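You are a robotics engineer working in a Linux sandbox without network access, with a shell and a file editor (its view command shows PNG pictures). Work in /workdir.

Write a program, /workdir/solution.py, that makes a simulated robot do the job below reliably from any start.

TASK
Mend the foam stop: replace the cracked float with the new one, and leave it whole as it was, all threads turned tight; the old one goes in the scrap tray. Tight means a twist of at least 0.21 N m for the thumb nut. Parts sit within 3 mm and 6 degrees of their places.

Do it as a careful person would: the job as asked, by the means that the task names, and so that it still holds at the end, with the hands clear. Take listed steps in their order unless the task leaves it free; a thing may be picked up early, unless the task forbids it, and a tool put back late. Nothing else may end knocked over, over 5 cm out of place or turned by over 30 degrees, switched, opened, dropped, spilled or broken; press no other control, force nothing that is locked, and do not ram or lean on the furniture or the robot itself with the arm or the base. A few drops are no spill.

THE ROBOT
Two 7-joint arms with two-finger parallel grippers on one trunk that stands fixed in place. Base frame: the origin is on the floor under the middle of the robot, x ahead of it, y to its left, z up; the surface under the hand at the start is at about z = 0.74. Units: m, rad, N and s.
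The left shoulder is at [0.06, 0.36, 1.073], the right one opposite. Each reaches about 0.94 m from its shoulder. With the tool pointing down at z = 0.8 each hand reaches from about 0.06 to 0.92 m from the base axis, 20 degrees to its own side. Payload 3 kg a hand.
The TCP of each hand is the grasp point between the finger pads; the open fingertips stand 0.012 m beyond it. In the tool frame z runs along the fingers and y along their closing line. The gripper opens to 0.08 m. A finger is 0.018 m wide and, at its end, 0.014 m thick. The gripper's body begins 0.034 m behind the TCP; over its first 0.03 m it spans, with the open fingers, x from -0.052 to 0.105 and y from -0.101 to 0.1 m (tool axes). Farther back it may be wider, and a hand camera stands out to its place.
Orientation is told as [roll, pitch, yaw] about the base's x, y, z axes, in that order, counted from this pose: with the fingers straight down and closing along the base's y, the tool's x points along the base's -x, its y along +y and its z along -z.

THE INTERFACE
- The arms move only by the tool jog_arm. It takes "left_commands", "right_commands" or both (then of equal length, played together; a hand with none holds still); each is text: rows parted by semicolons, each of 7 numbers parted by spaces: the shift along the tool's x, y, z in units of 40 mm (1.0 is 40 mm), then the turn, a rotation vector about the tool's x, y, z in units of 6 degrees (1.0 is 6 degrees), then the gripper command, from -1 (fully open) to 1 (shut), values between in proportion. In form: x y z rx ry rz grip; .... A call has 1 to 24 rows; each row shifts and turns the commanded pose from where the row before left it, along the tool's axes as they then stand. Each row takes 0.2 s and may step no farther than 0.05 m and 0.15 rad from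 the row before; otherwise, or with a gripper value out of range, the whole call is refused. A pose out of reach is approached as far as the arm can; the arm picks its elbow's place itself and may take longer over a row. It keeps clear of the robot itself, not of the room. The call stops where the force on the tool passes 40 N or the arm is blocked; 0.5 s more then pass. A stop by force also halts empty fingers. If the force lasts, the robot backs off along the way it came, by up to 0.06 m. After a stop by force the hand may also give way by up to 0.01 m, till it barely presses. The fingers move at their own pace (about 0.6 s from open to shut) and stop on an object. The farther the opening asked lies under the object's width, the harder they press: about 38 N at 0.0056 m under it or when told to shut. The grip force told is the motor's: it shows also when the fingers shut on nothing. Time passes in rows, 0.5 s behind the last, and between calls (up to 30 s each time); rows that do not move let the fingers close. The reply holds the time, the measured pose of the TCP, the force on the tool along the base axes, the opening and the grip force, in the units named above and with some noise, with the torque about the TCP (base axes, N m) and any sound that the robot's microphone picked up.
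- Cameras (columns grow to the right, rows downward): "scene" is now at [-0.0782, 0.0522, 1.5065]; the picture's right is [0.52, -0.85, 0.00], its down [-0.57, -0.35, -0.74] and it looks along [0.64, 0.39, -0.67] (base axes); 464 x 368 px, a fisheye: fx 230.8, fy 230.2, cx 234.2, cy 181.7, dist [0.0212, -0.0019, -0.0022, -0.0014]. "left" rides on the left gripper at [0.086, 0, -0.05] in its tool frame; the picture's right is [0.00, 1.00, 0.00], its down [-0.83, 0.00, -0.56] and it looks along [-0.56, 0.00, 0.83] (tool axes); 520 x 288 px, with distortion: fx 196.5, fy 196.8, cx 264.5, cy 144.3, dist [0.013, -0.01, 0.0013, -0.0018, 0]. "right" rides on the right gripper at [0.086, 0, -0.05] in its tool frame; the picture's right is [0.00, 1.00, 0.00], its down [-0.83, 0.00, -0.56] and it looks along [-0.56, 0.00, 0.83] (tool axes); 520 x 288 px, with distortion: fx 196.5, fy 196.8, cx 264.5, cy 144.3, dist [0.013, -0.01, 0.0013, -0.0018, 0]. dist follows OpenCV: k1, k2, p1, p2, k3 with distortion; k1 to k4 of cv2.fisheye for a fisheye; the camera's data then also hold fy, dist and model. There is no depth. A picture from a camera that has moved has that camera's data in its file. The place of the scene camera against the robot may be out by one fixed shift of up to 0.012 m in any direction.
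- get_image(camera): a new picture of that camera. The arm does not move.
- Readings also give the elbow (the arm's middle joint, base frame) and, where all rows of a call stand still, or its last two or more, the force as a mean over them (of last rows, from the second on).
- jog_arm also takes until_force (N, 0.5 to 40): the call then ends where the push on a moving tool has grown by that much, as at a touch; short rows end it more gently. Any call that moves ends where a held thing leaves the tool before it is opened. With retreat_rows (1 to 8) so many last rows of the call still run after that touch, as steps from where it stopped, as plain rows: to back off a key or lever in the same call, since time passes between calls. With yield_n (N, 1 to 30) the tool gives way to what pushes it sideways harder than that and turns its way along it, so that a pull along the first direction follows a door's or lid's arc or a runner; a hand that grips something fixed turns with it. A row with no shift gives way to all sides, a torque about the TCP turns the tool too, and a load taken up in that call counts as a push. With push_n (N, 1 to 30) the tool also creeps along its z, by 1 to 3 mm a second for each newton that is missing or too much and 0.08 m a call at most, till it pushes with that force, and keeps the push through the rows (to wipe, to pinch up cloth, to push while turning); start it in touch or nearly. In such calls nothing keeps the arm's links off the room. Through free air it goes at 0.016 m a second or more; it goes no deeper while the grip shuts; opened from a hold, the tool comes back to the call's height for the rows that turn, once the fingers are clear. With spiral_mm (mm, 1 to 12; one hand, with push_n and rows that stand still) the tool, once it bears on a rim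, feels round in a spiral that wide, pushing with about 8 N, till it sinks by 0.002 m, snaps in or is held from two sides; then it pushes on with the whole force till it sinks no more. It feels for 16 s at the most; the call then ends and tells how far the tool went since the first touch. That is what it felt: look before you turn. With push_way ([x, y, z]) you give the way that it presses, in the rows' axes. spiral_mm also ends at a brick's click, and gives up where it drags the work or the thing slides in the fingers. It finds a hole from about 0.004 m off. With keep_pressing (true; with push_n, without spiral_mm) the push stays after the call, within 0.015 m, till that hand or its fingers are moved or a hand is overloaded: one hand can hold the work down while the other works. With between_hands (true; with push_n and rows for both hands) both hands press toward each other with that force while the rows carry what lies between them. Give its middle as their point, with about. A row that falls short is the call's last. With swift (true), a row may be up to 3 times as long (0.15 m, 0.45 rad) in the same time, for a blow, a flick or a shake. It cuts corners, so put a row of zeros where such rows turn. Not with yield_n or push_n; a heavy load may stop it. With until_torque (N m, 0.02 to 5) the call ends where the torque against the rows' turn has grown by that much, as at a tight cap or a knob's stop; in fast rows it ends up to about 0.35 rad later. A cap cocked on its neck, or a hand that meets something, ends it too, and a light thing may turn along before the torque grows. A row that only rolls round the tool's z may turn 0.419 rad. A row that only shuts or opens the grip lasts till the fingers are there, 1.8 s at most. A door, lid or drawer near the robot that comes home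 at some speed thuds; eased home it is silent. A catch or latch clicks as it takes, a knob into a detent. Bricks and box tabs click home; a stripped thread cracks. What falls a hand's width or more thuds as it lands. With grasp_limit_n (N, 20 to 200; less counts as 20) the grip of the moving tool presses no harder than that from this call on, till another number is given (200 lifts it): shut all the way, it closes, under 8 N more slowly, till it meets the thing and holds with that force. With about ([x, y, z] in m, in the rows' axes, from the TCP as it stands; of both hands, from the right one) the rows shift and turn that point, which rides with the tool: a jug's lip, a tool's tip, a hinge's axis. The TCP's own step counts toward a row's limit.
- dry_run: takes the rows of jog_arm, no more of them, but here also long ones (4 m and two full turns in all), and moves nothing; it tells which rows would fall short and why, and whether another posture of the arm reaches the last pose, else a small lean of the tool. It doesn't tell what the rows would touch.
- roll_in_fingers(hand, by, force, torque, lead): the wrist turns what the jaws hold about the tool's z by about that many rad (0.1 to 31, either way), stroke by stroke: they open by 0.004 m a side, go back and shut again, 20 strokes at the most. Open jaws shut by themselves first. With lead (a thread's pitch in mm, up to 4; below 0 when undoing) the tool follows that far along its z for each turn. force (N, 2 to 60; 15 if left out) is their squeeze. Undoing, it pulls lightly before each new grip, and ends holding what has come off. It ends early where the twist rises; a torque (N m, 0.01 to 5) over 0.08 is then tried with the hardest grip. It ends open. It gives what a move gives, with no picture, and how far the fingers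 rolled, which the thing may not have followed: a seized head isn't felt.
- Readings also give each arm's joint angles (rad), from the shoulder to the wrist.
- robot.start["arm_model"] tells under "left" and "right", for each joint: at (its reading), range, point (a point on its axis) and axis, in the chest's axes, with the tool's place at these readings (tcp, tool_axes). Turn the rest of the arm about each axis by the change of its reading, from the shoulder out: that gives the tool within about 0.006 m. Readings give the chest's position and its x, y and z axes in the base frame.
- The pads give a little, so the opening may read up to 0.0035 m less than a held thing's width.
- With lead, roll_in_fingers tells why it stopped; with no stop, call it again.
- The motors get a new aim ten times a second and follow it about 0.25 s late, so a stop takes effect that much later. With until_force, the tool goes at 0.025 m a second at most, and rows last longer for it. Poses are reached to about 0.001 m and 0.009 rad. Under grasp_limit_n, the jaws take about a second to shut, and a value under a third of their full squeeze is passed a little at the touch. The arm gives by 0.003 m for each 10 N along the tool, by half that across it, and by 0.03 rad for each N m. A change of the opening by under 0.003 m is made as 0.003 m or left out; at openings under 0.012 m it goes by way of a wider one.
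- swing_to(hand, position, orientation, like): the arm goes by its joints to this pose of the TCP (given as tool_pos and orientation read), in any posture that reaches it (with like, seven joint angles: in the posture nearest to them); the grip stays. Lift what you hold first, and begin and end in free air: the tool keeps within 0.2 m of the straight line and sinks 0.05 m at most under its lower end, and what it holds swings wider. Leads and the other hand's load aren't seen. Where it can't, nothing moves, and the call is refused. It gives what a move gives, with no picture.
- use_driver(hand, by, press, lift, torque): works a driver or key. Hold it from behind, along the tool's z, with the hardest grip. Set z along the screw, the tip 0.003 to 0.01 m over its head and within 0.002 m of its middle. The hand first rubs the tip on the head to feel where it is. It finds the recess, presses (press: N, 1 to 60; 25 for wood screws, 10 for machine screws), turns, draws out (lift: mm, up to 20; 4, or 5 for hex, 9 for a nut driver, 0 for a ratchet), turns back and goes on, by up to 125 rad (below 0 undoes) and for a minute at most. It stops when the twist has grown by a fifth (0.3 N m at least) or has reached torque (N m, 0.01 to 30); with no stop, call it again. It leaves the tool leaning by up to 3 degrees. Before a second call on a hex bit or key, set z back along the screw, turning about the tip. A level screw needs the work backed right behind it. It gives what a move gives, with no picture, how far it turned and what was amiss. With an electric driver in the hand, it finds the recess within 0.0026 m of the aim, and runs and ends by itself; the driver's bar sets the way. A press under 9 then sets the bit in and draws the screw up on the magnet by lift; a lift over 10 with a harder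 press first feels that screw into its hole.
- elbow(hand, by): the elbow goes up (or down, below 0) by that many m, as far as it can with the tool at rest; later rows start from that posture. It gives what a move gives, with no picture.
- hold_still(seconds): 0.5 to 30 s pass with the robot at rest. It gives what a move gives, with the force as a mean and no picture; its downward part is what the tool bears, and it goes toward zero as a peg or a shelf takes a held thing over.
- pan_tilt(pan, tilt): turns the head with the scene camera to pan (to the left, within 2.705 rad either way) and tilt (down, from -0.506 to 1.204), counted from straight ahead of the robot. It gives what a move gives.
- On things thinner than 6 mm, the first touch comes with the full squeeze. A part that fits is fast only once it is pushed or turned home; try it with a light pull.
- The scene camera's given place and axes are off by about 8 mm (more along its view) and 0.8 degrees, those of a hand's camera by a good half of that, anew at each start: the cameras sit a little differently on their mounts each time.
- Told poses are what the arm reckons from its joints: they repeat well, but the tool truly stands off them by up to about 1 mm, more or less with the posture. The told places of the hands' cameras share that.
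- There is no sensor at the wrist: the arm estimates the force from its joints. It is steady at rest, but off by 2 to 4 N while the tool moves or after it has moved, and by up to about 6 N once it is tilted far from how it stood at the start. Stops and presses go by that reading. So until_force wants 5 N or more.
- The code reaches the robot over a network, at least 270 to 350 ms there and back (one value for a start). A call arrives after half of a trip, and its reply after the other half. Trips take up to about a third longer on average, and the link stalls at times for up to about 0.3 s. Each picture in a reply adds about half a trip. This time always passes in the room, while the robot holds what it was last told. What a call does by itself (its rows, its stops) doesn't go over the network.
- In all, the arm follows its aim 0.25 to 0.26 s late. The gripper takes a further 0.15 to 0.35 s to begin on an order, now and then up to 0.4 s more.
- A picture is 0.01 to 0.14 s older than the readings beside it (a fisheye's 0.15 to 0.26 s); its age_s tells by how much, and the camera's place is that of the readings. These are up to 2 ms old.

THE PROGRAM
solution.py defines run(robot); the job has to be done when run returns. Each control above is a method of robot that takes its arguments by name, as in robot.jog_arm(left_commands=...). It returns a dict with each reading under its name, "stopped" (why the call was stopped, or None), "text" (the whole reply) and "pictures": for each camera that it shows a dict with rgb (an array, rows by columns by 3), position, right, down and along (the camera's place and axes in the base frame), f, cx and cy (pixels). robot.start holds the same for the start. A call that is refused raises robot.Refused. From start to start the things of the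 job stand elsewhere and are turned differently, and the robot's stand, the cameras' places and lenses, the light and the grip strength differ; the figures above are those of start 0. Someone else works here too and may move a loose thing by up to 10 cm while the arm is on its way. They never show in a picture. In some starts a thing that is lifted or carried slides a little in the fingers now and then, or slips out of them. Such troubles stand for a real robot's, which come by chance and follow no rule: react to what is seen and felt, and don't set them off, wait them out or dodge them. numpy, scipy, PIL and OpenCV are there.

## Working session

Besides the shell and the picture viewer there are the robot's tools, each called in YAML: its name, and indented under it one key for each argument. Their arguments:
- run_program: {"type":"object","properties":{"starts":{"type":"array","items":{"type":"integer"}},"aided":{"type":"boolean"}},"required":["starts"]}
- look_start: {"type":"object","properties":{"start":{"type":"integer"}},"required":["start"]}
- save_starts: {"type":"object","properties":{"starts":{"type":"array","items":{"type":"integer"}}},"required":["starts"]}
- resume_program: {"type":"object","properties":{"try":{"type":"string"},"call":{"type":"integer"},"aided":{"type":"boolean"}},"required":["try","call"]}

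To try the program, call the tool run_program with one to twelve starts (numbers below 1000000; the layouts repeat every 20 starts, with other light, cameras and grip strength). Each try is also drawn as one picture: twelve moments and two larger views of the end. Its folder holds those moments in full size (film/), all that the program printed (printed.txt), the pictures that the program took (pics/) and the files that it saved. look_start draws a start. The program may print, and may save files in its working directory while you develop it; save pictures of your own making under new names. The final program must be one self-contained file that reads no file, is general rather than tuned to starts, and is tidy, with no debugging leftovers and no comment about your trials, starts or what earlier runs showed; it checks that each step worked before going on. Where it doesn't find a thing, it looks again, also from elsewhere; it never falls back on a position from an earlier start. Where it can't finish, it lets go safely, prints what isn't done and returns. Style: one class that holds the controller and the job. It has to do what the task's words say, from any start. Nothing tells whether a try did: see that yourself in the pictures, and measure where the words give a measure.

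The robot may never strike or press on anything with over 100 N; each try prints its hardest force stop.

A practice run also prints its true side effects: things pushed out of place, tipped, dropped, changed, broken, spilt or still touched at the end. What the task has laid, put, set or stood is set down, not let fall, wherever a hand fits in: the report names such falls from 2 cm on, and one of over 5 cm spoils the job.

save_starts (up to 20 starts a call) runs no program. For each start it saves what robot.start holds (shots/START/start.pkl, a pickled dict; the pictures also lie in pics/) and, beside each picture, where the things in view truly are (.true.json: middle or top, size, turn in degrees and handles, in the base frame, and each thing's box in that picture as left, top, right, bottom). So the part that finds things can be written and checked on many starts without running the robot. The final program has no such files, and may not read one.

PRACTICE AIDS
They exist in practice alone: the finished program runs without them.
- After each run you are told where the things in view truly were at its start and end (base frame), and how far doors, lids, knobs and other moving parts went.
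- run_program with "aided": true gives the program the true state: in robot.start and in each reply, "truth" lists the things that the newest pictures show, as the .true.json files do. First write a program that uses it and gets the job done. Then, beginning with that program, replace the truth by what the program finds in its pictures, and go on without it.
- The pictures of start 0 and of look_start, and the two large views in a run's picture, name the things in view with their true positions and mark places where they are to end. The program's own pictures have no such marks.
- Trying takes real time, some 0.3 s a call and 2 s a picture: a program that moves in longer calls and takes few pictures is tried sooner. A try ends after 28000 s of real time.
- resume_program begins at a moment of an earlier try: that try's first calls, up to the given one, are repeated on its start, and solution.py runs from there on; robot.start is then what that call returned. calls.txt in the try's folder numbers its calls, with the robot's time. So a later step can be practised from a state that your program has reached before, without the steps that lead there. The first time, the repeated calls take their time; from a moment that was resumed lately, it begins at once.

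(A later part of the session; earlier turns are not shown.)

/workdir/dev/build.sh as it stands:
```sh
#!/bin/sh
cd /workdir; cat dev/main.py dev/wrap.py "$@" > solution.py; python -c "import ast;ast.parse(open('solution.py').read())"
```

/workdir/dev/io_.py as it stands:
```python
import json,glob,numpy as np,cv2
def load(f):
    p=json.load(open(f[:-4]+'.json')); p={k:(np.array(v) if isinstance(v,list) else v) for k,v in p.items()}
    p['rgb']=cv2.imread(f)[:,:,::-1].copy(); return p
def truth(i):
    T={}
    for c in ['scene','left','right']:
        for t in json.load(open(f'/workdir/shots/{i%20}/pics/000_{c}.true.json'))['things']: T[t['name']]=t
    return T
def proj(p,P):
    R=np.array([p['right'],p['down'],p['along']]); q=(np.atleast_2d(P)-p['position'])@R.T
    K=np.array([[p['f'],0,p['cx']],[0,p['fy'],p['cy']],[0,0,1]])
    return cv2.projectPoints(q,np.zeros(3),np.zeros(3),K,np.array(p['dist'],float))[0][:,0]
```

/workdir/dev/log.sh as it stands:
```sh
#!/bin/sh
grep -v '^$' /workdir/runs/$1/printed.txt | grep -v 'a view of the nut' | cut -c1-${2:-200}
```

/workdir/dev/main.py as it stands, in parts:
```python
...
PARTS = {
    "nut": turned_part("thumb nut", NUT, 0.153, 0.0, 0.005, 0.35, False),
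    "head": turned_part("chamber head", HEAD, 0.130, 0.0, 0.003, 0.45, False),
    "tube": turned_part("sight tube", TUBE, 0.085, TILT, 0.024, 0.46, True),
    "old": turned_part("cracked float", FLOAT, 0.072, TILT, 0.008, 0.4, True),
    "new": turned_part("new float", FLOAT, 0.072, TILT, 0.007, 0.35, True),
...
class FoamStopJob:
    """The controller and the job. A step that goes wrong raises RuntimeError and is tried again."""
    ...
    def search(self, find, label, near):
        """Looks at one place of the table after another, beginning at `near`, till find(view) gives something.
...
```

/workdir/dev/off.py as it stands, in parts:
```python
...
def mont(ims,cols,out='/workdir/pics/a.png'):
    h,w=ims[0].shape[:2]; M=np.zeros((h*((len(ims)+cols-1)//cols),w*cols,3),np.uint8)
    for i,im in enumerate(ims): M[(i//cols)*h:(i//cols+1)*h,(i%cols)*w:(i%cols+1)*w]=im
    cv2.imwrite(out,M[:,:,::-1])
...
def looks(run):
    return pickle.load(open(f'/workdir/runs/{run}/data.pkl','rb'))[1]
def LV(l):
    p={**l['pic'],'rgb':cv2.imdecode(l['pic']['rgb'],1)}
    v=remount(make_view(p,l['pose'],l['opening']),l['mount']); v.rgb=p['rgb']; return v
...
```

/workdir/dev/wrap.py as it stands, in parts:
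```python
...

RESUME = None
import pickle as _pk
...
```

View /workdir/runs/024_start105/film.png

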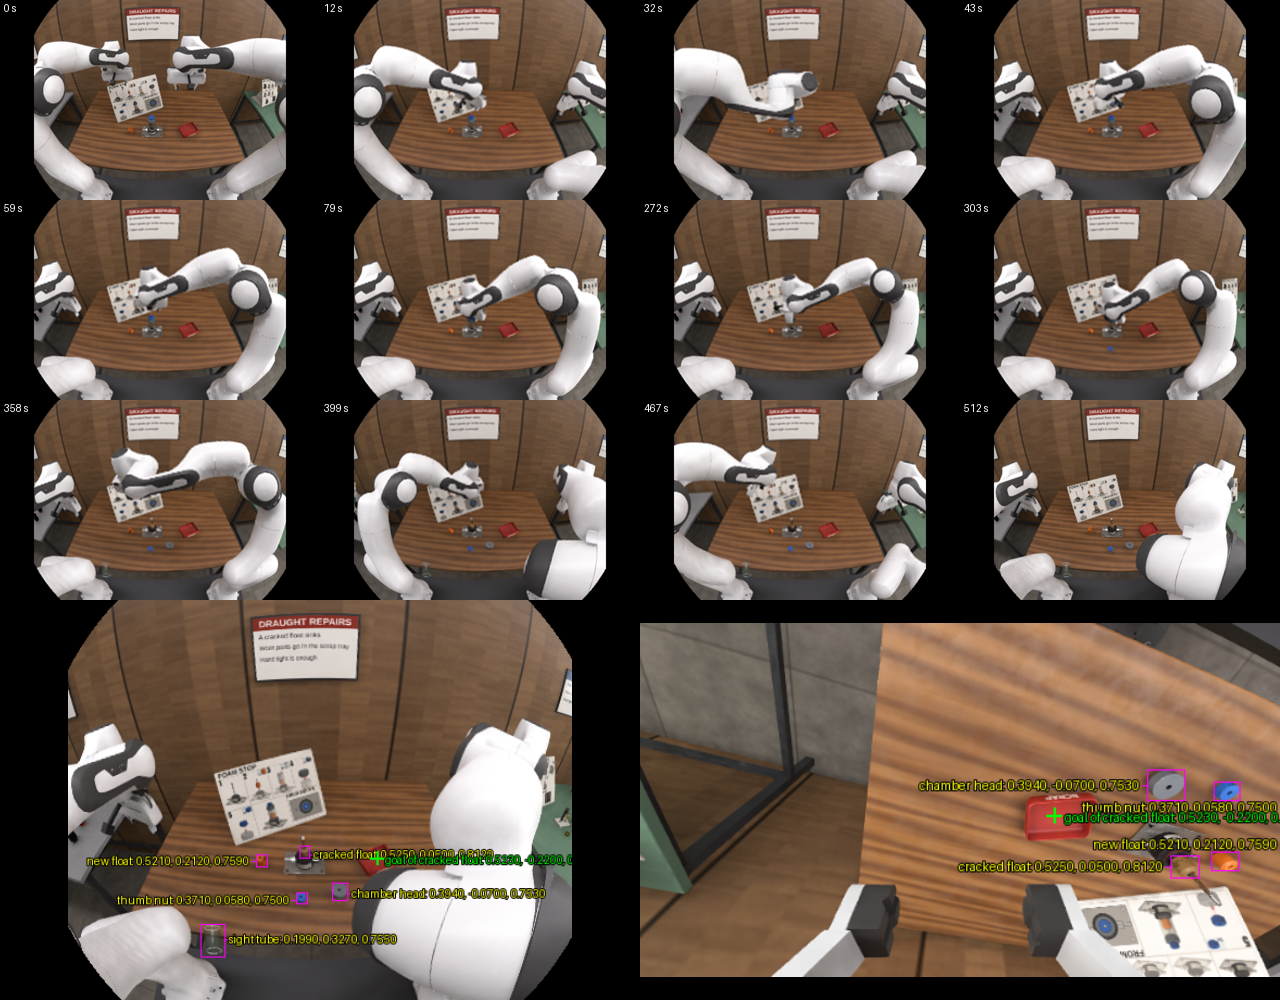

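```bash
cd /workdir/dev; ./log.sh 024_start106 230 | sed -n '/=== step 5/,$p' | head -30; ./log.sh 024_start107 230 | grep -B6 -A14 'Trying again';  ./log.sh 024_start108 230 | grep -B6 -A14 'Trying again'
```

```text
=== step 5 at call 104
[104 t=373] pick old False
[105 t=373]   choose the cracked float: right [0.5249 0.1494 0.8196 0.     0.87   2.9255] cost [0.99] of 42
[110 t=386]   lower right: by 0.1376 touched False z 0.8192 F [-1.2, -2.3, 1.7]
[113 t=392]   inspect : old sc 0.06 0.08 c [-5.8712  0.      3.4339] ax [ 0.7637 -0.     -0.6456]
[113 t=392] put_in_tray 
[113 t=392] search scrap tray
[114 t=392]   choose a place to look from: right [0.405  0.0388 0.8881 0.     0.8725 2.6585] cost [0.23] of 19
   [115 t=394] jog_arm stopped: stopped in row 1 (right hand): the held thing left the tool; the commanded pose is now the measured one
Trying again: the cracked float has slipped out of the fingers.
[115 t=394] recover 
[118 t=400] search cracked float
[119 t=400]   choose a place to look from: right [0.4562 0.1621 0.96   0.     0.3    2.9261] cost [0.06] of 42
[123 t=403]   choose a place to look from: right [0.4849 0.1197 0.96   0.     0.3    2.8482] cost [0.16] of 42
[126 t=406]   choose a place to look from: right [0.2851 0.1201 0.96   0.     0.3    2.8409] cost [0.15] of 42
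[131 t=418]   choose a place to look from: left [ 0.6153  0.3311  0.96    0.      0.3    -0.2822] cost [0.24] of 42
[135 t=422]   choose a place to look from: left [ 0.6881  0.072   0.96    0.      0.3    -2.7166] cost [0.59] of 42
[138 t=429]   choose a place to look from: left [ 0.415   0.3302  0.96    0.      0.3    -0.2963] cost [0.72] of 42
[143 t=439]   choose a place to look from: right [ 0.6125 -0.1232  0.96    0.      0.3     0.4049] cost [0.47] of 42
[149 t=450]   choose a place to look from: left [ 0.7152  0.2916  0.96    0.      0.3    -2.1089] cost [0.61] of 20
[155 t=463]   choose a place to look from: right [ 0.4135 -0.1257  0.96    0.      0.3     0.3649] cost [0.34] of 42
[159 t=468]   choose a place to look from: right [ 0.7003 -0.1036  0.96    0.      0.3     2.3898] cost [0.62] of 42
[162 t=474]   choose a place to look from: right [ 0.5378 -0.3331  0.96    0.      0.3     1.7511] cost [0.4] of 21
[165 t=478]   choose a place to look from: right [ 0.413  -0.3744  0.96    0.      0.3     0.3865] cost [0.43] of 25
[168 t=482]   choose a place to look from: right [ 0.7195 -0.3393  0.96    0.      0.3     2.0365] cost [0.53] of 25
[173 t=495]   choose a place to look from: left [ 0.5302  0.0665  0.8894  0.      0.5    -1.4776] cost [0.47] of 42
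[177 t=500]   choose a place to look from: left [ 0.5317  0.0206  0.8894  0.      0.5    -1.7968] cost [0.08] of 42
[180 t=504]   choose a place to look from: left [ 0.3332  0.0202  0.8894  0.      0.5    -1.7781] cost [0.2] of 42
[183 t=507]   choose a place to look from: left [ 0.5483  0.2685  0.8894  0.      0.5    -1.5912] cost [0.41] of 42
[188 t=516]   choose a place to look from: left [ 0.6757  0.0664  0.8894  0.      0.5    -2.7166] cost [0.44] of 23
[130 t=398]   choose the new float: left [ 0.6175  0.2884  0.766   0.      0.87   -0.9132] cost [0.78] of 151
[133 t=405]   confirm left new: sc 0.82 [0.6196 0.2865 0.7589] ax [0. 0. 1.] sure True
   [135 t=412] jog_arm stopped: stopped in row 17 (left hand): the arm was blocked (forearm on something outside); the commanded pose is now the measured one
[135 t=412]   lower left: by 0.0850 touched True z 0.7854 F [1.6, 0.1, 2.0]
   [136 t=413] jog_arm stopped: stopped in row 3 (left hand): the arm was blocked (forearm on something outside); the commanded pose is now the measured one
[136 t=413]   lower left: by 0.0195 touched True z 0.7847 F [1.4, 0.1, 0.7]
Trying again: something is in the way to the new float.
[136 t=413] recover 
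[137 t=415] pick new True
[138 t=415]   choose the new float: left [0.6196 0.2865 0.7659 0.     0.87   0.6548] cost [1.69] of 148
[141 t=420]   confirm left new: sc 0.72 [0.6194 0.2865 0.7588] ax [0. 0. 1.] sure True
[143 t=426]   lower left: by 0.0849 touched False z 0.7658 F [-0.6, 2.1, 1.4]
[144 t=426]   confirm left new: sc 0.81 [0.6193 0.2871 0.7585] ax [0. 0. 1.] sure True
[147 t=430]   inspect : new sc 0.74 0.76 c [-6.0891  0.      5.0159] ax [ 0.7663 -0.     -0.6425]
[147 t=430] put_on_rod 
[148 t=430]   choose the rod: left [ 0.6248  0.1007  0.8201  0.      0.875  -2.5249] cost [0.32] of 21
[152 t=441]   inspect : new sc 0.76 0.87 c [-6.2352 -0.      6.1367] ax [ 0.7663 -0.     -0.6425]
[155 t=454]   lower left: by 0.1338 touched True z 0.8192 F [1.0, -0.9, 2.0]
[156 t=454]   inspect : new sc 0.65 0.68 c [-5.0886 -0.      5.0889] ax [ 0.7663 -0.     -0.6425]
[156 t=454] release 
[159 t=459]   confirm left new: sc 0.7 [0.6248 0.1019 0.813 ] ax [0. 0. 1.] sure True
[175 t=501] pick head True
[176 t=501]   choose the chamber head: left [ 0.5628  0.3909  0.7561  0.      0.     -1.7712] cost [0.37] of 164
[179 t=507]   confirm left head: sc 0.69 [0.5632 0.391  0.7528] ax [0. 0. 1.] sure True
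[181 t=513]   lower left: by 0.0848 touched False z 0.7556 F [-0.5, -1.2, 1.3]
[182 t=513]   confirm left head: sc 0.48 [0.564  0.3908 0.7518] ax [0. 0. 1.] sure True
   [184 t=519] jog_arm stopped: stopped in row 8 (left hand): the held thing left the tool; the commanded pose is now the measured one
Trying again: the chamber head has slipped out of the fingers.
[184 t=519] recover 
[187 t=526] search chamber head
[188 t=526]   choose a place to look from: left [ 0.5504  0.3245  0.9596  0.      0.3    -1.7709] cost [0.01] of 42
[191 t=529] pick head True
[192 t=529]   choose the chamber head: left [ 0.5741  0.3329  0.7558  0.      0.     -1.6234] cost [0.34] of 146
[195 t=534]   confirm left head: sc 0.64 [0.5753 0.3328 0.7527] ax [0. 0. 1.] sure True
[197 t=541]   lower left: by 0.0852 touched False z 0.7558 F [0.0, -1.5, 0.8]
[198 t=541]   confirm left head: sc 0.43 [0.5761 0.3331 0.7521] ax [0. 0. 1.] sure True
[201 t=547]   inspect : head sc 0.31 0.36 c [0.06   0.     4.1599] ax [ 0.001  0.    -1.   ]
[201 t=547] put_on_rod 
[202 t=547]   choose the rod: left [ 0.6259  0.1     0.874   0.      0.     -1.7396] cost [0.03] of 21
[205 t=553]   inspect : head sc 0.41 0.42 c [0.0649 0.     3.9306] ax [ 0.001  0.    -1.   ]
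[207 t=560]   lower left: by 0.0703 touched True z 0.8729 F [-2.1, -2.3, 1.7]
[208 t=560]   inspect : head sc 0.38 0.41 c [0.0807 0.     4.0065] ax [ 0.001  0.    -1.   ]
```

View /workdir/runs/024_start106/film.png

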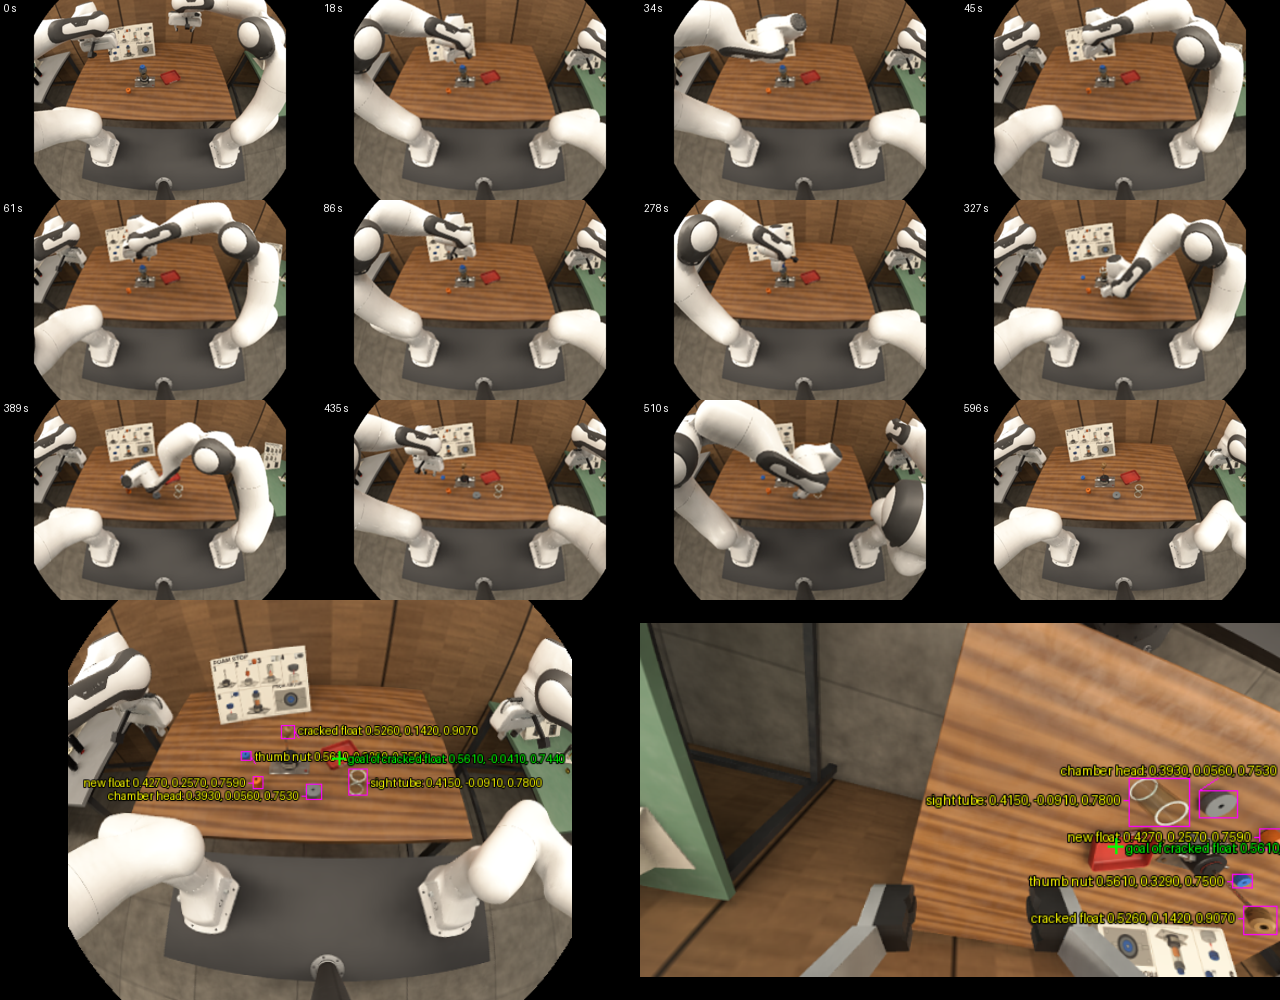

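```bash
cd /workdir/dev; cat > t38.py <<'EOF'
from off import *
L=looks('024_start106')
ims=[]
for l in L:
    if l['n']>=104 and len(ims)<9:
        v=LV(l); im=v.rgb.copy(); cv2.putText(im,f"{l['n']} {l['hand']} {l['opening']:.4f}",(5,15),0,0.5,(255,255,255)); ims.append(im); print(l['n'],l['pose'],l['opening'])
mont(ims,3)
EOF
python t38.py; sed -n '108,118p' ../runs/024_start106/calls.txt | cut -c1-400; sed -n '88,96p' ../runs/024_start105/calls.txt | cut -c1-400
```

```text
104 [ 0.4147 -0.092   0.8879  0.002   0.871   2.22  ] 0.0651
113 [ 0.5246  0.1488  0.9476 -0.005   0.875   2.922 ] 0.0269
122 [ 0.4558  0.1622  0.9606 -0.005   0.306   2.927 ] 0.0449
125 [ 0.4846  0.1202  0.9594 -0.003   0.3     2.849 ] 0.0449
128 [0.2853 0.1205 0.9596 0.002  0.302  2.842 ] 0.0449
134 [ 0.6152  0.3323  0.9591 -0.003   0.302  -0.285 ] 0.0542
137 [ 0.6889  0.0729  0.959  -0.003   0.302  -2.719 ] 0.0542
140 [ 0.4144  0.3298  0.9596 -0.002   0.3    -0.29  ] 0.0542
146 [ 0.6122 -0.1225  0.9605  0.002   0.3     0.401 ] 0.0449
108 378.7 s jog_arm
109 384.4 s jog_arm
110 386.1 s jog_arm
111 388.6 s jog_arm
112 391.7 s jog_arm
113 392.2 s get_image
114 393.1 s dry_run
115 393.9 s jog_arm
116 395.6 s jog_arm
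117 398.5 s hold_still
118 399.6 s jog_arm
88 333.1 s jog_arm
89 334.9 s jog_arm
90 338.1 s jog_arm
91 338.4 s get_image
92 339.7 s dry_run
93 342.0 s jog_arm
94 343.2 s jog_arm
95 346.0 s hold_still
96 346.4 s dry_run
```

View /workdir/pics/a.png

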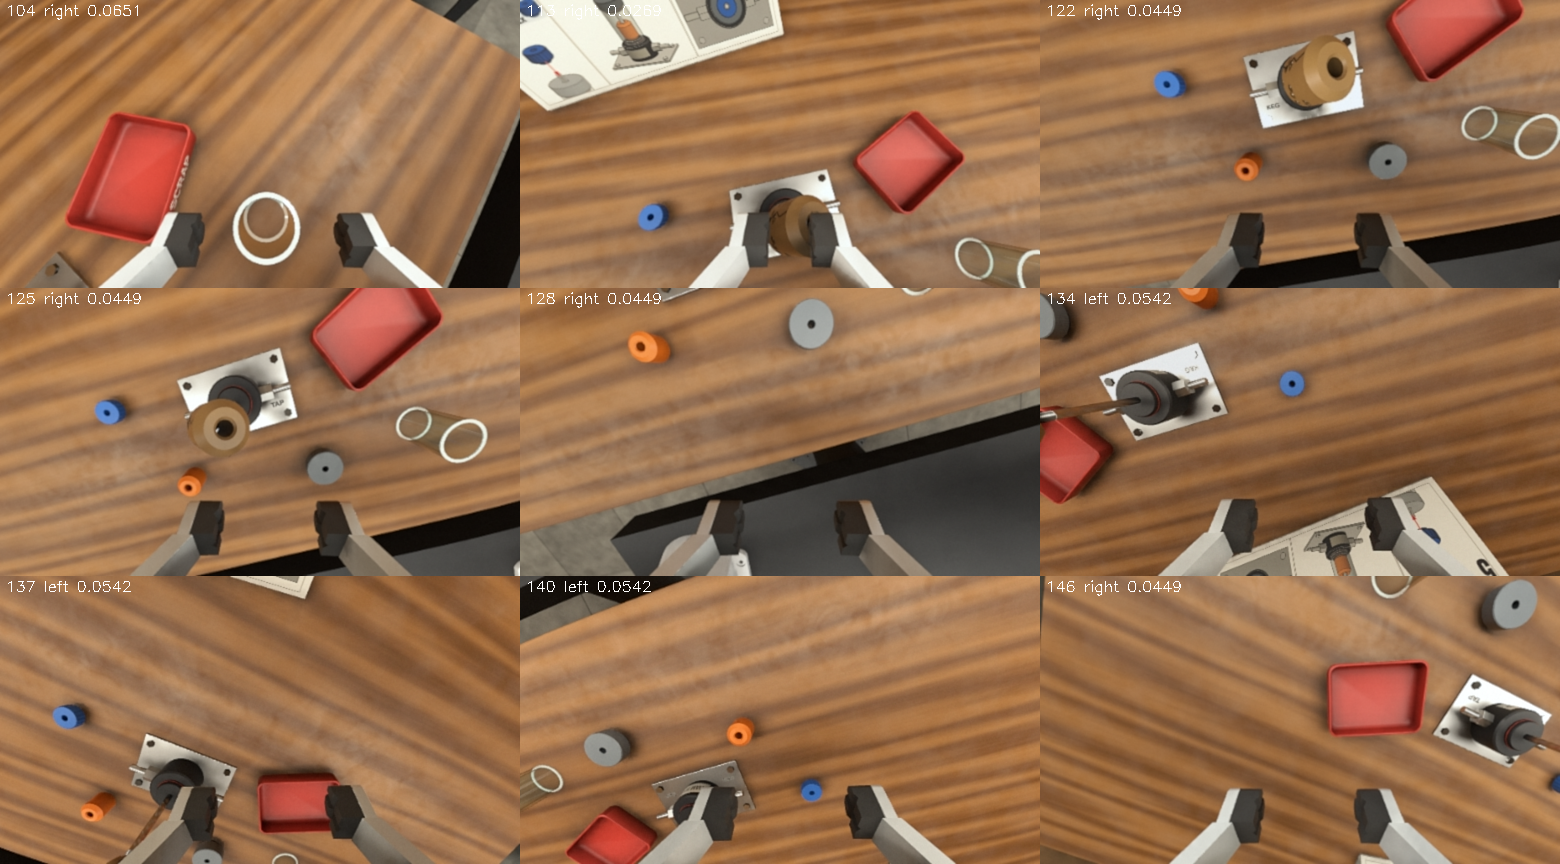

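```bash
cd /workdir/dev; cat > t39.py <<'EOF'
import glob,re,pickle,numpy as np
np.set_printoptions(precision=3,suppress=True,linewidth=200)
short={'sight tube':'tube','cracked float':'old','new float':'new','chamber head':'head','thumb nut':'nut'}
for f in sorted(glob.glob('/workdir/runs/*/printed.txt')):
    run=f.split('/')[-2]
    lines=[l for l in open(f).read().split('\n') if l.strip()]
    for i,l in enumerate(lines):
        m=re.match(r'Trying again: the (.*) has slipped',l)
        if not m: continue
        nm=short[m.group(1)]
        prev=lines[i-1].strip()[:75]
        tg=[x for x in lines[:i] if re.search(r'\] pick ',x)][-1]
        low=[x for x in lines[:i] if 'lower ' in x][-1]
        ch=[x for x in lines[:i] if 'choose' in x][-1]
        nxt=next((x for x in lines[i:] if re.search(r'confirm \w+ '+nm,x) or 'Stopped' in x),'')
        print(run,nm,'|',re.sub(r'.*choose','',ch)[:75],'|',re.search(r't=\d+',low).group(0),prev[:50],'|',re.sub(r'.*sc ','',nxt)[:70])
EOF
python t39.py; ls ../runs | sed 's/_.*//' | uniq -c | tr '\n' ' '
```

```text
015_start40 nut |  a free place for the thumb nut: right [0.372  0.077  0.7575 0.     0.      | t=77 [59 t=274] jog_arm stopped: stopped in row 20 (rig | Stopped: the chamber head could not be brought to its place. Not done:
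015_start43 old |  the scrap tray: right [ 0.8071 -0.1833  0.7728  0.      0.8733  2.3271] co | t=370 [227 t=546] jog_arm stopped: stopped in row 5 (rig | Stopped: the cracked float could not be brought to its place. Not done
015_start45 tube |  a free place for the sight tube: right [0.3508 0.1821 0.8053 0.     0.871  | t=328 [96 t=339] jog_arm stopped: stopped in row 9 (righ | Stopped: the sight tube is nowhere to be seen. Not done: taking off th
016_start43 new |  the rod: right [ 0.6253 -0.1019  0.8189  0.      0.869   2.0018] cost [0.2 | t=414 [138 t=422] jog_arm stopped: stopped in row 4 (rig | 0.87 [ 0.5352 -0.0284  0.7562] ax [-0.9586  0.2847  0.01  ] sure True 
016_start43 new |  the new float: right [ 0.5352 -0.0284  0.7583  0.      0.87    2.4529] cos | t=442 [155 t=447] jog_arm stopped: stopped in row 8 (rig | 0.92 [ 0.5498 -0.0612  0.7582] ax [0. 0. 1.] sure True err(mm) [-0.2 -
016_start44 new |  the new float: right [0.406  0.124  0.7653 0.     0.87   2.5209] cost [0.0 | t=398 [136 t=403] jog_arm stopped: stopped in row 5 (rig | 0.89 [0.4022 0.1214 0.7582] ax [0. 0. 1.] sure True err(mm) [-0.8 -0.6
016_start45 old |  the cracked float: right [0.5258 0.0507 0.8191 0.     0.87   2.817 ] cost  | t=363 [108 t=368] jog_arm stopped: stopped in row 11 (ri | 0.51 [0.5258 0.0501 0.8112] ax [0. 0. 1.] sure True err(mm) [ 0.8  0.1
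016_start45 old |  the cracked float: right [0.5247 0.0499 0.8192 0.     0.87   2.2937] cost  | t=390 [125 t=394] jog_arm stopped: stopped in row 4 (rig | 0.48 [0.5265 0.0507 0.8116] ax [0. 0. 1.] sure True err(mm) [ 1.5 -0.3
019_start60 nut |  a free place for the thumb nut: right [ 0.372   0.077   0.7526  0.     -0. | t=79 FAULT tip nut at [0.4958 0.0954 0.9369 0.0041 1.09 | Stopped: the thumb nut is nowhere to be seen. Not done: taking off the
019_start61 nut |  a free place for the thumb nut: right [ 0.414   0.098   0.7539  0.     -0. | t=80 FAULT drop nut at [ 0.4398  0.0917  0.9374 -0.0003 | Stopped: the cracked float is nowhere to be seen. Not done: scrapping 
019_start61 tube |  a free place for the sight tube: right [ 0.4558 -0.0488  0.8035  0.      0 | t=355 FAULT drop tube at [ 0.4941 -0.0264  0.9845 -0.000 | Stopped: the cracked float is nowhere to be seen. Not done: scrapping 
019_start61 old |  a place to look from: right [ 0.4728 -0.0632  0.8876  0.      0.8732  2.11 | t=392 FAULT drop old at [ 0.5076 -0.0381  0.9495 -0.0005 | Stopped: the cracked float is nowhere to be seen. Not done: scrapping 
019_start62 head |  a free place for the chamber head: right [ 0.477  -0.028   0.7575  0.      | t=299 FAULT tip head at [ 0.4992 -0.0235  0.9382 -0.0042 | 0.82 [ 0.6104 -0.2481  0.7529] ax [0. 0. 1.] sure True err(mm) [-0.6  
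019_start62 tube |  the rod: right [0.6246 0.0001 0.8496 0.     0.871  2.4008] cost [0.56] of  | t=475 FAULT drop tube at [ 0.5749 -0.0087  0.9861  0.000 | 0.82 [ 0.4509 -0.0303  0.7808] ax [0. 0. 1.] sure True err(mm) [-0.1  
019_start62 head |  the rod: right [0.6233 0.0014 0.8729 0.     0.004  2.4008] cost [1.13] of  | t=547 FAULT drop head at [ 0.6167 -0.1276  0.9376  0.002 | 0.94 [ 0.6184 -0.128   0.753 ] ax [0. 0. 1.] sure True err(mm) [-0.6  
019_start62 nut |  the rod: right [ 0.6246  0.0005  0.9054  0.     -0.002   0.83  ] cost [1.1 | t=612 FAULT drop nut at [ 0.6111 -0.0361  0.9453 -0.0005 | Stopped: the thumb nut is nowhere to be seen. Not done: refitting the 
019_start63 nut |  a free place for the thumb nut: right [ 0.582  -0.28    0.7557  0.      0. | t=79 FAULT tip nut at [ 0.588  -0.2543  0.9368  0.      | Stopped: a step has gone wrong too often. Not done: taking off the hea
019_start63 head |  a free place for the chamber head: right [ 0.6451 -0.3014  0.7571  0.      | t=305 FAULT tip head at [ 0.6268 -0.123   0.9375 -0.0014 | Stopped: a step has gone wrong too often. Not done: taking off the hea
019_start64 nut |  a free place for the thumb nut: right [ 0.477  -0.07    0.7561  0.      0. | t=80 FAULT drop nut at [0.4995 0.0102 0.9372 0.0016 0.0 | Stopped: a step has gone wrong too often. Not done: refitting the head
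019_start64 head |  a free place for the chamber head: right [0.3719 0.0142 0.7559 0.     0.00 | t=298 FAULT drop head at [0.4189 0.0407 0.9378 0.001  0. | 0.71 [0.42   0.0418 0.7524] ax [0. 0. 1.] sure True err(mm) [ 2.   0.8
019_start64 tube |  a free place for the sight tube: right [ 0.4557 -0.1115  0.8028  0.      0 | t=329 FAULT tip tube at [ 0.4804 -0.0361  0.9848  0.0001 | 0.85 [ 0.6042 -0.2063  0.7803] ax [0. 0. 1.] sure True err(mm) [1.2 0.
019_start64 old |  a place to look from: right [ 0.4706 -0.0287  0.8881  0.      0.8697  2.79 | t=371 FAULT drop old at [ 0.475  -0.0196  0.9483 -0.0003 | 0.28 [ 0.4276 -0.0161  0.7588] ax [0. 0. 1.] sure True err(mm) [ 1.6  
019_start64 new |  the rod: right [0.5255 0.1013 0.8192 0.     0.869  2.6127] cost [0.1] of 2 | t=453 FAULT drop new at [0.43   0.1208 0.9491 0.0021 0.8 | 0.71 [0.4315 0.1214 0.7586] ax [0. 0. 1.] sure True err(mm) [ 1.5  1.4
019_start64 tube |  the rod: right [0.5255 0.1011 0.8479 0.     0.865  3.1363] cost [1.77] of  | t=528 FAULT drop tube at [0.5299 0.084  0.9854 0.0017 0. | Stopped: a step has gone wrong too often. Not done: refitting the head
019_start64 head |  the rod: right [0.5264 0.1008 0.8722 0.     0.003  2.6127] cost [1.11] of  | t=564 FAULT tip head at [0.475  0.0722 0.9385 0.0015 1.1 | Stopped: a step has gone wrong too often. Not done: refitting the head
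019_start65 head |  a free place for the chamber head: right [ 0.3935 -0.0703  0.7563  0.      | t=298 FAULT drop head at [ 0.4172 -0.0492  0.9369 -0.000 | 0.88 [ 0.4168 -0.0493  0.7524] ax [0. 0. 1.] sure True err(mm) [ 0.8 -
019_start65 new |  the rod: left [ 0.5261  0.0514  0.8194  0.      0.871  -1.8966] cost [0.32 | t=410 FAULT drop new at [ 0.5257  0.0736  0.9883 -0.0025 | 0.79 [0.5386 0.3994 0.7565] ax [-0.0414 -0.9991  0.0063] sure True err
019_start65 head |  the rod: right [0.5252 0.049  0.8741 0.     0.     1.2451] cost [0.01] of  | t=586 FAULT tip head at [ 0.476   0.0045  0.9393 -0.0022 | Stopped: a step has gone wrong too often. Not done: refitting the head
020_start66 tube |  a free place for the sight tube: right [ 0.3938 -0.0288  0.8037  0.      0 | t=335 [100 t=347] jog_arm stopped: stopped in row 1 (rig | 0.78 [ 0.4058 -0.0317  0.78  ] ax [0. 0. 1.] sure True err(mm) [-0.2 -
020_start66 new |  fault: right [ 0.4595 -0.1824  0.7652  0.     -0.45    2.0078] cost [1.79] | t=425 FAULT lay new at [ 0.4591 -0.1822  0.7654  0.      | 0.67 [ 0.3582 -0.1964  0.756 ] ax [-0.013   0.9999  0.0037] sure True 
020_start66 tube |  fault: right [ 0.4094 -0.0888  0.7827  0.     -0.45    2.2873] cost [1.51] | t=862 FAULT lay tube at [ 0.4094 -0.0887  0.7828  0.0005 | 0.73 [ 0.3906 -0.0637  0.7658] ax [-0.6839  0.7296  0.0014] sure True 
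020_start67 new |  fault: left [ 0.5408  0.4412  0.7656  0.     -0.45   -1.6796] cost [1.6] o | t=440 FAULT lay new at [ 0.5407  0.4412  0.7655 -0.0006  | 0.77 [0.5226 0.4378 0.7566] ax [-0.1318 -0.9912  0.0117] sure True err
020_start67 new |  a free place for the new float: left [ 0.5819  0.4346  0.759   0.      0.8 | t=704 [298 t=714] jog_arm stopped: stopped in row 1 (lef | 0.61 [0.6229 0.317  0.7588] ax [0. 0. 1.] sure True err(mm) [-0.1  0. 
020_start67 new |  the rod: left [ 0.6253  0.1004  0.8202  0.      0.869  -2.2639] cost [0.04 | t=736 [317 t=744] jog_arm stopped: stopped in row 4 (lef | 0.61 [0.5654 0.1971 0.7588] ax [0. 0. 1.] sure True err(mm) [ 0.4  0.1
020_start67 tube |  fault: right [ 0.4994 -0.093   0.7828  0.     -0.45    1.632 ] cost [0.91] | t=836 FAULT lay tube at [ 0.4993 -0.093   0.7826  0.0021 | 0 [ 0.4957 -0.0621  0.7656] ax [-0.0526  0.9986  0.0051] sure True err
020_start67 tube |  the sight tube: left [ 0.5617 -0.0706  0.7656  0.     -0.45   -1.498 ] cos | t=1087 [498 t=1093] jog_arm stopped: stopped in row 8 (le | 0.2 [ 0.6568 -0.0504  0.765 ] ax [-0.0153 -0.9999  0.004 ] sure True e
020_start67 tube |  the sight tube: right [ 0.5396 -0.1112  0.7653  0.     -0.45    1.2607] co | t=1293 [618 t=1300] jog_arm stopped: stopped in row 8 (ri | 0.2 [ 0.5515 -0.0655  0.7657] ax [-0.2847 -0.9586  0.0025] sure True e
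020_start68 new |  fault: right [ 0.5639 -0.1827  0.7651  0.     -0.45    1.9245] cost [1.25] | t=476 FAULT lay new at [ 0.5641 -0.183   0.7649 -0.001   | 0.76 [ 0.5622 -0.1784  0.7564] ax [ 0.3442 -0.9389  0.0071] sure True 
020_start68 head |  fault: left [ 0.4142  0.0532  0.7793  0.      1.15   -1.495 ] cost [1.37]  | t=766 FAULT lay head at [ 0.4143  0.0532  0.7794 -0.0023 | 0.87 [0.4181 0.0928 0.7526] ax [0. 0. 1.] sure True err(mm) [-0.9 -0.2
020_start68 nut |  fault: left [ 0.4559  0.1139  0.7973  0.      1.35   -1.5939] cost [1.06]  | t=862 FAULT lay nut at [ 0.4559  0.1139  0.7971 -0.0107  | 0.67 [0.4525 0.0796 0.7489] ax [0. 0. 1.] sure True err(mm) [-3.5 -1.4
020_start69 new |  fault: right [ 0.6465 -0.2679  0.7658  0.     -0.45    1.7418] cost [1.98] | t=442 FAULT lay new at [ 0.6461 -0.2678  0.7656 -0.0004  | 0.74 [ 0.656  -0.2595  0.7566] ax [ 0.1931 -0.9809  0.0232] sure True 
020_start69 tube |  fault: right [ 0.6301 -0.0736  0.783   0.     -0.45    1.8129] cost [1.65] | t=650 FAULT lay tube at [ 0.6302 -0.0737  0.783  -0.0014 | 0 [ 0.6203 -0.046   0.7661] ax [-0.2475  0.9688  0.0096] sure True err
020_start69 head |  fault: right [0.3687 0.1201 0.7798 0.     1.15   2.8261] cost [1.02] of 21 | t=909 FAULT lay head at [0.3688 0.1201 0.7797 0.0015 1.1 | 0.81 [0.4036 0.1051 0.7527] ax [0. 0. 1.] sure True err(mm) [10.6 49.1
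020_start70 tube |  fault: right [ 0.4092  0.1432  0.7843  0.     -0.45    2.3111] cost [1.22] | t=1290 FAULT lay tube at [ 0.4091  0.1433  0.7842 -0.0012 | 0 [0.3909 0.1618 0.765 ] ax [-0.6889  0.7248  0.0007] sure True err(mm
020_start71 new |  fault: left [ 0.416   0.1466  0.7653  0.     -0.45   -1.8651] cost [1.3] o | t=443 FAULT lay new at [ 0.416   0.1462  0.7654  0.      | 0.85 [0.4341 0.1363 0.7566] ax [0.3157 0.9488 0.0064] sure True err(mm
020_start71 tube |  fault: right [ 0.5161 -0.1082  0.7836  0.     -0.45    2.3834] cost [1.04] | t=924 FAULT lay tube at [ 0.5161 -0.1082  0.7836  0.     | 0.16 [ 0.5008 -0.0843  0.765 ] ax [ 0.7265 -0.6871  0.0034] sure True 
020_start71 head |  fault: left [ 0.5386  0.306   0.7974  0.      1.35   -2.2023] cost [1.02]  | t=1082 FAULT lay head at [ 0.5387  0.3061  0.7972  0.     | 0.71 [0.5587 0.3342 0.7524] ax [0. 0. 1.] sure True err(mm) [-0.3  0.2
020_start71 nut |  fault: right [0.411  0.0397 0.7974 0.     1.35   2.1491] cost [0.87] of 20 | t=1168 FAULT lay nut at [0.4109 0.0395 0.7973 0.0042 1.35 | 0.7 [0.3923 0.0709 0.7495] ax [-0.0003  0.0015 -1.    ] sure True err(
021_start66 new |  fault: right [ 0.4597 -0.1829  0.7649  0.     -0.45    2.0078] cost [1.79] | t=431 FAULT lay new at [ 0.4598 -0.1825  0.7648 -0.0004  | 0.84 [ 0.4512 -0.179   0.7562] ax [-0.3943  0.9184  0.0333] sure True 
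021_start66 new |  the rod: right [0.5259 0.1495 0.8202 0.     0.87   2.9264] cost [0.34] of  | t=497 [191 t=505] jog_arm stopped: stopped in row 1 (rig | 0.81 [ 0.5342 -0.2322  0.7582] ax [0. 0. 1.] sure True err(mm) [-0.8 -
021_start66 tube |  fault: right [ 0.4101 -0.0451  0.7825  0.     -0.45    2.3547] cost [1.43] | t=581 FAULT lay tube at [ 0.4101 -0.0446  0.7825 -0.001  | 0.85 [ 0.3766 -0.0378  0.7655] ax [-0.7063  0.708   0.0036] sure True 
021_start66 head |  fault: right [0.3895 0.0797 0.7794 0.     1.15   2.4904] cost [1.11] of 18 | t=710 FAULT lay head at [0.3891 0.0797 0.7796 0.0011 1.1 | 0.91 [0.424  0.0638 0.7524] ax [0. 0. 1.] sure True err(mm) [ 51.  -35
021_start66 nut |  fault: left [ 0.3906  0.0308  0.7794  0.      1.15   -2.0822] cost [1.1] o | t=797 FAULT lay nut at [ 0.3904  0.0309  0.7795  0.0061  | 0.69 [0.4113 0.0696 0.7556] ax [ 0.4961  0.8642 -0.0841] sure True err
021_start66 nut |  the thumb nut: right [ 0.3764  0.1448  0.7584  0.     -0.45    3.9302] cos | t=910 [410 t=917] jog_arm stopped: stopped in row 8 (rig | 0.74 [0.3069 0.0681 0.7497] ax [-0.0007  0.0008 -1.    ] sure True err
021_start68 new |  fault: right [ 0.5412 -0.1621  0.7659  0.     -0.45    1.7144] cost [1.27] | t=444 FAULT lay new at [ 0.5413 -0.1621  0.7658 -0.0015  | 0.78 [ 0.5317 -0.1553  0.7564] ax [-0.0959  0.9954  0.0069] sure True 
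021_start68 head |  fault: left [ 0.5429  0.347   0.7795  0.      1.15   -0.8062] cost [1.23]  | t=616 FAULT lay head at [ 0.543   0.3478  0.8091 -0.002  | 0.93 [0.5169 0.3752 0.7529] ax [0. 0. 1.] sure True err(mm) [-0.1 -0.8
021_start68 nut |  fault: left [ 0.4559  0.1139  0.7975  0.      1.35   -1.5939] cost [1.02]  | t=711 FAULT lay nut at [ 0.4557  0.1141  0.7974  0.      | 0.68 [0.456  0.0796 0.75  ] ax [ 0.0025  0.0008 -1.    ] sure True err
021_start70 tube |  fault: right [ 0.4091  0.1434  0.7842  0.     -0.45    2.3111] cost [1.22] | t=475 FAULT lay tube at [ 0.4089  0.1436  0.7841  0.0006 | 0.76 [0.3902 0.1622 0.7652] ax [-0.6769  0.7361  0.0007] sure True err
021_start70 tube |  the sight tube: right [0.3736 0.1803 0.7654 0.     0.87   2.3131] cost [3. | t=503 [187 t=509] jog_arm stopped: stopped in row 8 (rig | 0.8 [0.3632 0.1849 0.7802] ax [0. 0. 1.] sure True err(mm) [ 0.2 -0.1 
021_start70 head |  fault: right [ 0.4125 -0.1099  0.7795  0.      1.15    2.1819] cost [1.8]  | t=584 FAULT lay head at [ 0.4123 -0.1096  0.7796 -0.005  | 0.81 [ 0.4328 -0.141   0.7524] ax [0. 0. 1.] sure True err(mm) [-0.2 -
021_start70 nut |  fault: right [0.4312 0.0803 0.7795 0.     1.15   2.4324] cost [0.81] of 20 | t=658 FAULT lay nut at [ 0.4311  0.0804  0.7797 -0.0004  | 0.66 [0.4669 0.0549 0.7561] ax [ 0.8372 -0.5464  0.0219] sure True err
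021_start71 new |  fault: left [ 0.4163  0.1477  0.766   0.     -0.45   -1.8651] cost [1.3] o | t=447 FAULT lay new at [ 0.4163  0.1478  0.7659 -0.0006  | 0.75 [0.4143 0.1447 0.7566] ax [-0.3033 -0.9529  0.0063] sure True err
021_start71 tube |  fault: right [ 0.5049 -0.1142  0.7832  0.     -0.45    1.8598] cost [1.02] | t=570 FAULT lay tube at [ 0.5048 -0.114   0.783   0.0016 | 0.64 [ 0.4841 -0.0902  0.7649] ax [-0.2752  0.9614  0.0027] sure True 
021_start71 head |  fault: left [0.5419 0.3105 0.7975 0.     1.35   0.9393] cost [1.17] of 168 | t=701 FAULT lay head at [ 0.542   0.3107  0.7975 -0.0057 | 0.88 [0.5217 0.2844 0.7533] ax [0. 0. 1.] sure True err(mm) [-18.3  -1
021_start71 nut |  fault: right [0.4113 0.0391 0.7975 0.     1.35   2.1491] cost [0.87] of 19 | t=787 FAULT lay nut at [0.4113 0.0391 0.7975 0.0016 1.34 | 0.73 [0.3914 0.0699 0.7498] ax [ 0.0004  0.0002 -1.    ] sure True err
023_start73 head |  the chamber head: right [ 0.4559 -0.0703  0.7544  0.      0.      2.9879]  | t=500 [177 t=504] jog_arm stopped: stopped in row 6 (rig | 0.76 [ 0.4532 -0.0896  0.7519] ax [0. 0. 1.] sure True err(mm) [ 0.2 -
023_start73 nut |  the rod: right [0.5251 0.0992 0.9053 0.     0.     2.3496] cost [0.08] of  | t=562 [217 t=572] jog_arm stopped: stopped in row 6 (rig | 0.53 [0.2363 0.0896 0.7497] ax [-0.0004 -0.     -1.    ] sure True err
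023_start73 nut |  the thumb nut: right [0.3671 0.0578 0.7556 0.     0.     2.7695] cost [0.0 | t=665 [276 t=671] jog_arm stopped: stopped in row 5 (rig | 0.87 [0.3663 0.0561 0.7494] ax [0. 0. 1.] sure True err(mm) [ 0.3 -0.9
023_start75 new |  the new float: left [0.5594 0.2735 0.7652 0.     0.87   0.8757] cost [0.56 | t=423 [137 t=428] jog_arm stopped: stopped in row 8 (lef | 0.84 [0.467  0.2499 0.7585] ax [0. 0. 1.] sure True err(mm) [ 1.  -0.1
023_start75 new |  the rod: left [0.526  0.1001 0.8185 0.     0.87   0.5376] cost [0.23] of 2 | t=455 [162 t=463] jog_arm stopped: stopped in row 4 (lef | 0.85 [0.4425 0.2733 0.7565] ax [-0.8172  0.5763  0.0057] sure True err
023_start80 tube |  the sight tube: right [ 0.5191 -0.1949  0.804   0.      0.87    0.3452] co | t=469 [161 t=474] jog_arm stopped: stopped in row 8 (rig | 0.68 [ 0.5316 -0.2568  0.7651] ax [ 0.2055 -0.9787  0.0007] sure True 
023_start83 nut |  the thumb nut: right [ 0.6246 -0.099   0.8974  0.      0.      2.2657] cos | t=81 [56 t=271] jog_arm stopped: stopped in row 3 (righ | 0.87 [ 0.6246 -0.0988  0.9001] ax [0. 0. 1.] sure True err(mm) [-0.4  
023_start83 tube |  the rod: right [ 0.6245 -0.0989  0.8491  0.      0.87    2.2657] cost [0.4 | t=524 [181 t=533] jog_arm stopped: stopped in row 4 (rig | 0.69 [0.4006 0.0914 0.7658] ax [ 0.7201 -0.6938  0.0047] sure True err
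023_start83 tube |  the rod: right [ 0.6245 -0.0985  0.851   0.      0.87    1.7421] cost [1.6 | t=581 [218 t=591] jog_arm stopped: stopped in row 6 (rig | 0.81 [0.4595 0.0289 0.7804] ax [0. 0. 1.] sure True err(mm) [-1.5 -0.1
024_start105 tube |  a free place for the sight tube: right [0.3933 0.1819 0.8018 0.     0.87   | t=333 [93 t=342] jog_arm stopped: stopped in row 8 (righ | Stopped: the sight tube is nowhere to be seen. Not done: taking off th
024_start106 old |  a place to look from: right [0.405  0.0388 0.8881 0.     0.8725 2.6585] co | t=386 [115 t=394] jog_arm stopped: stopped in row 1 (rig | Stopped: the cracked float is nowhere to be seen. Not done: scrapping 
024_start108 head |  the chamber head: left [ 0.5628  0.3909  0.7561  0.      0.     -1.7712] c | t=513 [184 t=519] jog_arm stopped: stopped in row 8 (lef | 0.64 [0.5753 0.3328 0.7527] ax [0. 0. 1.] sure True
      1 002       1 003       1 004       1 005       1 006       1 007       1 008       1 009       1 010       8 011       1 012       1 013       1 014       4 015      12 016       1 017       1 018       6 019       6 020       4 021       1 022      12 023      12 024 
```

```bash
cd /workdir/dev; cat > exp1.py <<'EOF'


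# experiment: position-limited grip
RESUME = None
_cmd = FoamStopJob.command
def _command(self, hand, control, goal=None, /, **o):
    try:
        return _cmd(self, hand, control, goal, **o)
    except RuntimeError:
        print('   SLIP at', self.aim[hand], self.state['text'][:600].replace('\n', ' | '))
        self.robot.hold_still(seconds=3)
        raise SystemExit_()
class SystemExit_(Exception): pass
FoamStopJob.command = _command
_sj = FoamStopJob.set_jaws
_pick = FoamStopJob.pick
def _pick2(self, name, to_fit):
    self._name = name; return _pick(self, name, to_fit)
FoamStopJob.pick = _pick2
def _set_jaws(self, hand, opening, force=30):
    if opening == 0 and force == 30: opening = 2 * PARTS[self._name].radius - UNDER; force = FORCE
    _sj(self, hand, opening, force)
    print('   jaws', opening, self.state[f'{hand}_opening'], self.state[f'{hand}_grasp_force'])
FoamStopJob.set_jaws = _set_jaws
EOF
mk(){ sed "s/^RESUME = None/RESUME = $1; UNDER = $2; FORCE = $3/" exp1.py > /tmp/e.py; ./build.sh /tmp/e.py; }; mk "('024_start105', 4)" 0.003 30; grep -n '=== step' ../runs/024_start105/printed.txt ../runs/024_start106/printed.txt ../runs/024_start108/printed.txt
```

```text
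../runs/024_start105/printed.txt:1:=== step 1 at call 0
../runs/024_start105/printed.txt:16:=== step 2 at call 46
../runs/024_start105/printed.txt:30:=== step 3 at call 66
../runs/024_start105/printed.txt:42:=== step 4 at call 83
../runs/024_start106/printed.txt:1:=== step 1 at call 0
../runs/024_start106/printed.txt:16:=== step 2 at call 46
../runs/024_start106/printed.txt:30:=== step 3 at call 68
../runs/024_start106/printed.txt:42:=== step 4 at call 87
../runs/024_start106/printed.txt:54:=== step 5 at call 104
../runs/024_start108/printed.txt:1:=== step 1 at call 0
../runs/024_start108/printed.txt:16:=== step 2 at call 46
../runs/024_start108/printed.txt:30:=== step 3 at call 68
../runs/024_start108/printed.txt:42:=== step 4 at call 85
../runs/024_start108/printed.txt:54:=== step 5 at call 102
../runs/024_start108/printed.txt:72:=== step 6 at call 131
../runs/024_start108/printed.txt:86:=== step 7 at call 154
../runs/024_start108/printed.txt:100:=== step 8 at call 175
../runs/024_start108/printed.txt:124:=== step 9 at call 211
../runs/024_start108/printed.txt:142:=== step 10 at call 236
```

resume_program:
  try: "024_start105"
  call: 83

```text
start 105: the program ran to its end; ended at 344 s after 11 calls; force stops 0; side effects: none; picture: runs/025_start105/film.png
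truly, at the start (base frame, m): new float middle [0.521, 0.212, 0.759], turned -112.0 degrees; sight tube middle [0.525, 0.05, 0.825], turned -90.0 degrees; chamber head middle [0.525, 0.05, 0.87], turned -90.0 degrees; thumb nut middle [0.525, 0.05, 0.893], turned -90.0 degrees; cracked float middle [0.525, 0.05, 0.812], turned -90.0 degrees; fob scrap top [0.523, -0.22, 0.744], turned -68.0 degrees; leaflet middle [0.786, 0.192, 0.873], turned -63.0 degrees; scrap tray middle [0.523, -0.22, 0.754], turned -68.0 degrees
truly, at the end (base frame, m): new float middle [0.521, 0.212, 0.759], turned -112.0 degrees; sight tube middle [0.298, 0.201, 0.766], turned -114.0 degrees; chamber head middle [0.394, -0.07, 0.753], turned -90.0 degrees; thumb nut middle [0.371, 0.058, 0.75], turned -92.0 degrees; cracked float middle [0.525, 0.05, 0.812], turned -90.0 degrees; fob scrap top [0.523, -0.22, 0.744], turned -68.0 degrees; leaflet middle [0.786, 0.192, 0.873], turned -63.0 degrees
```

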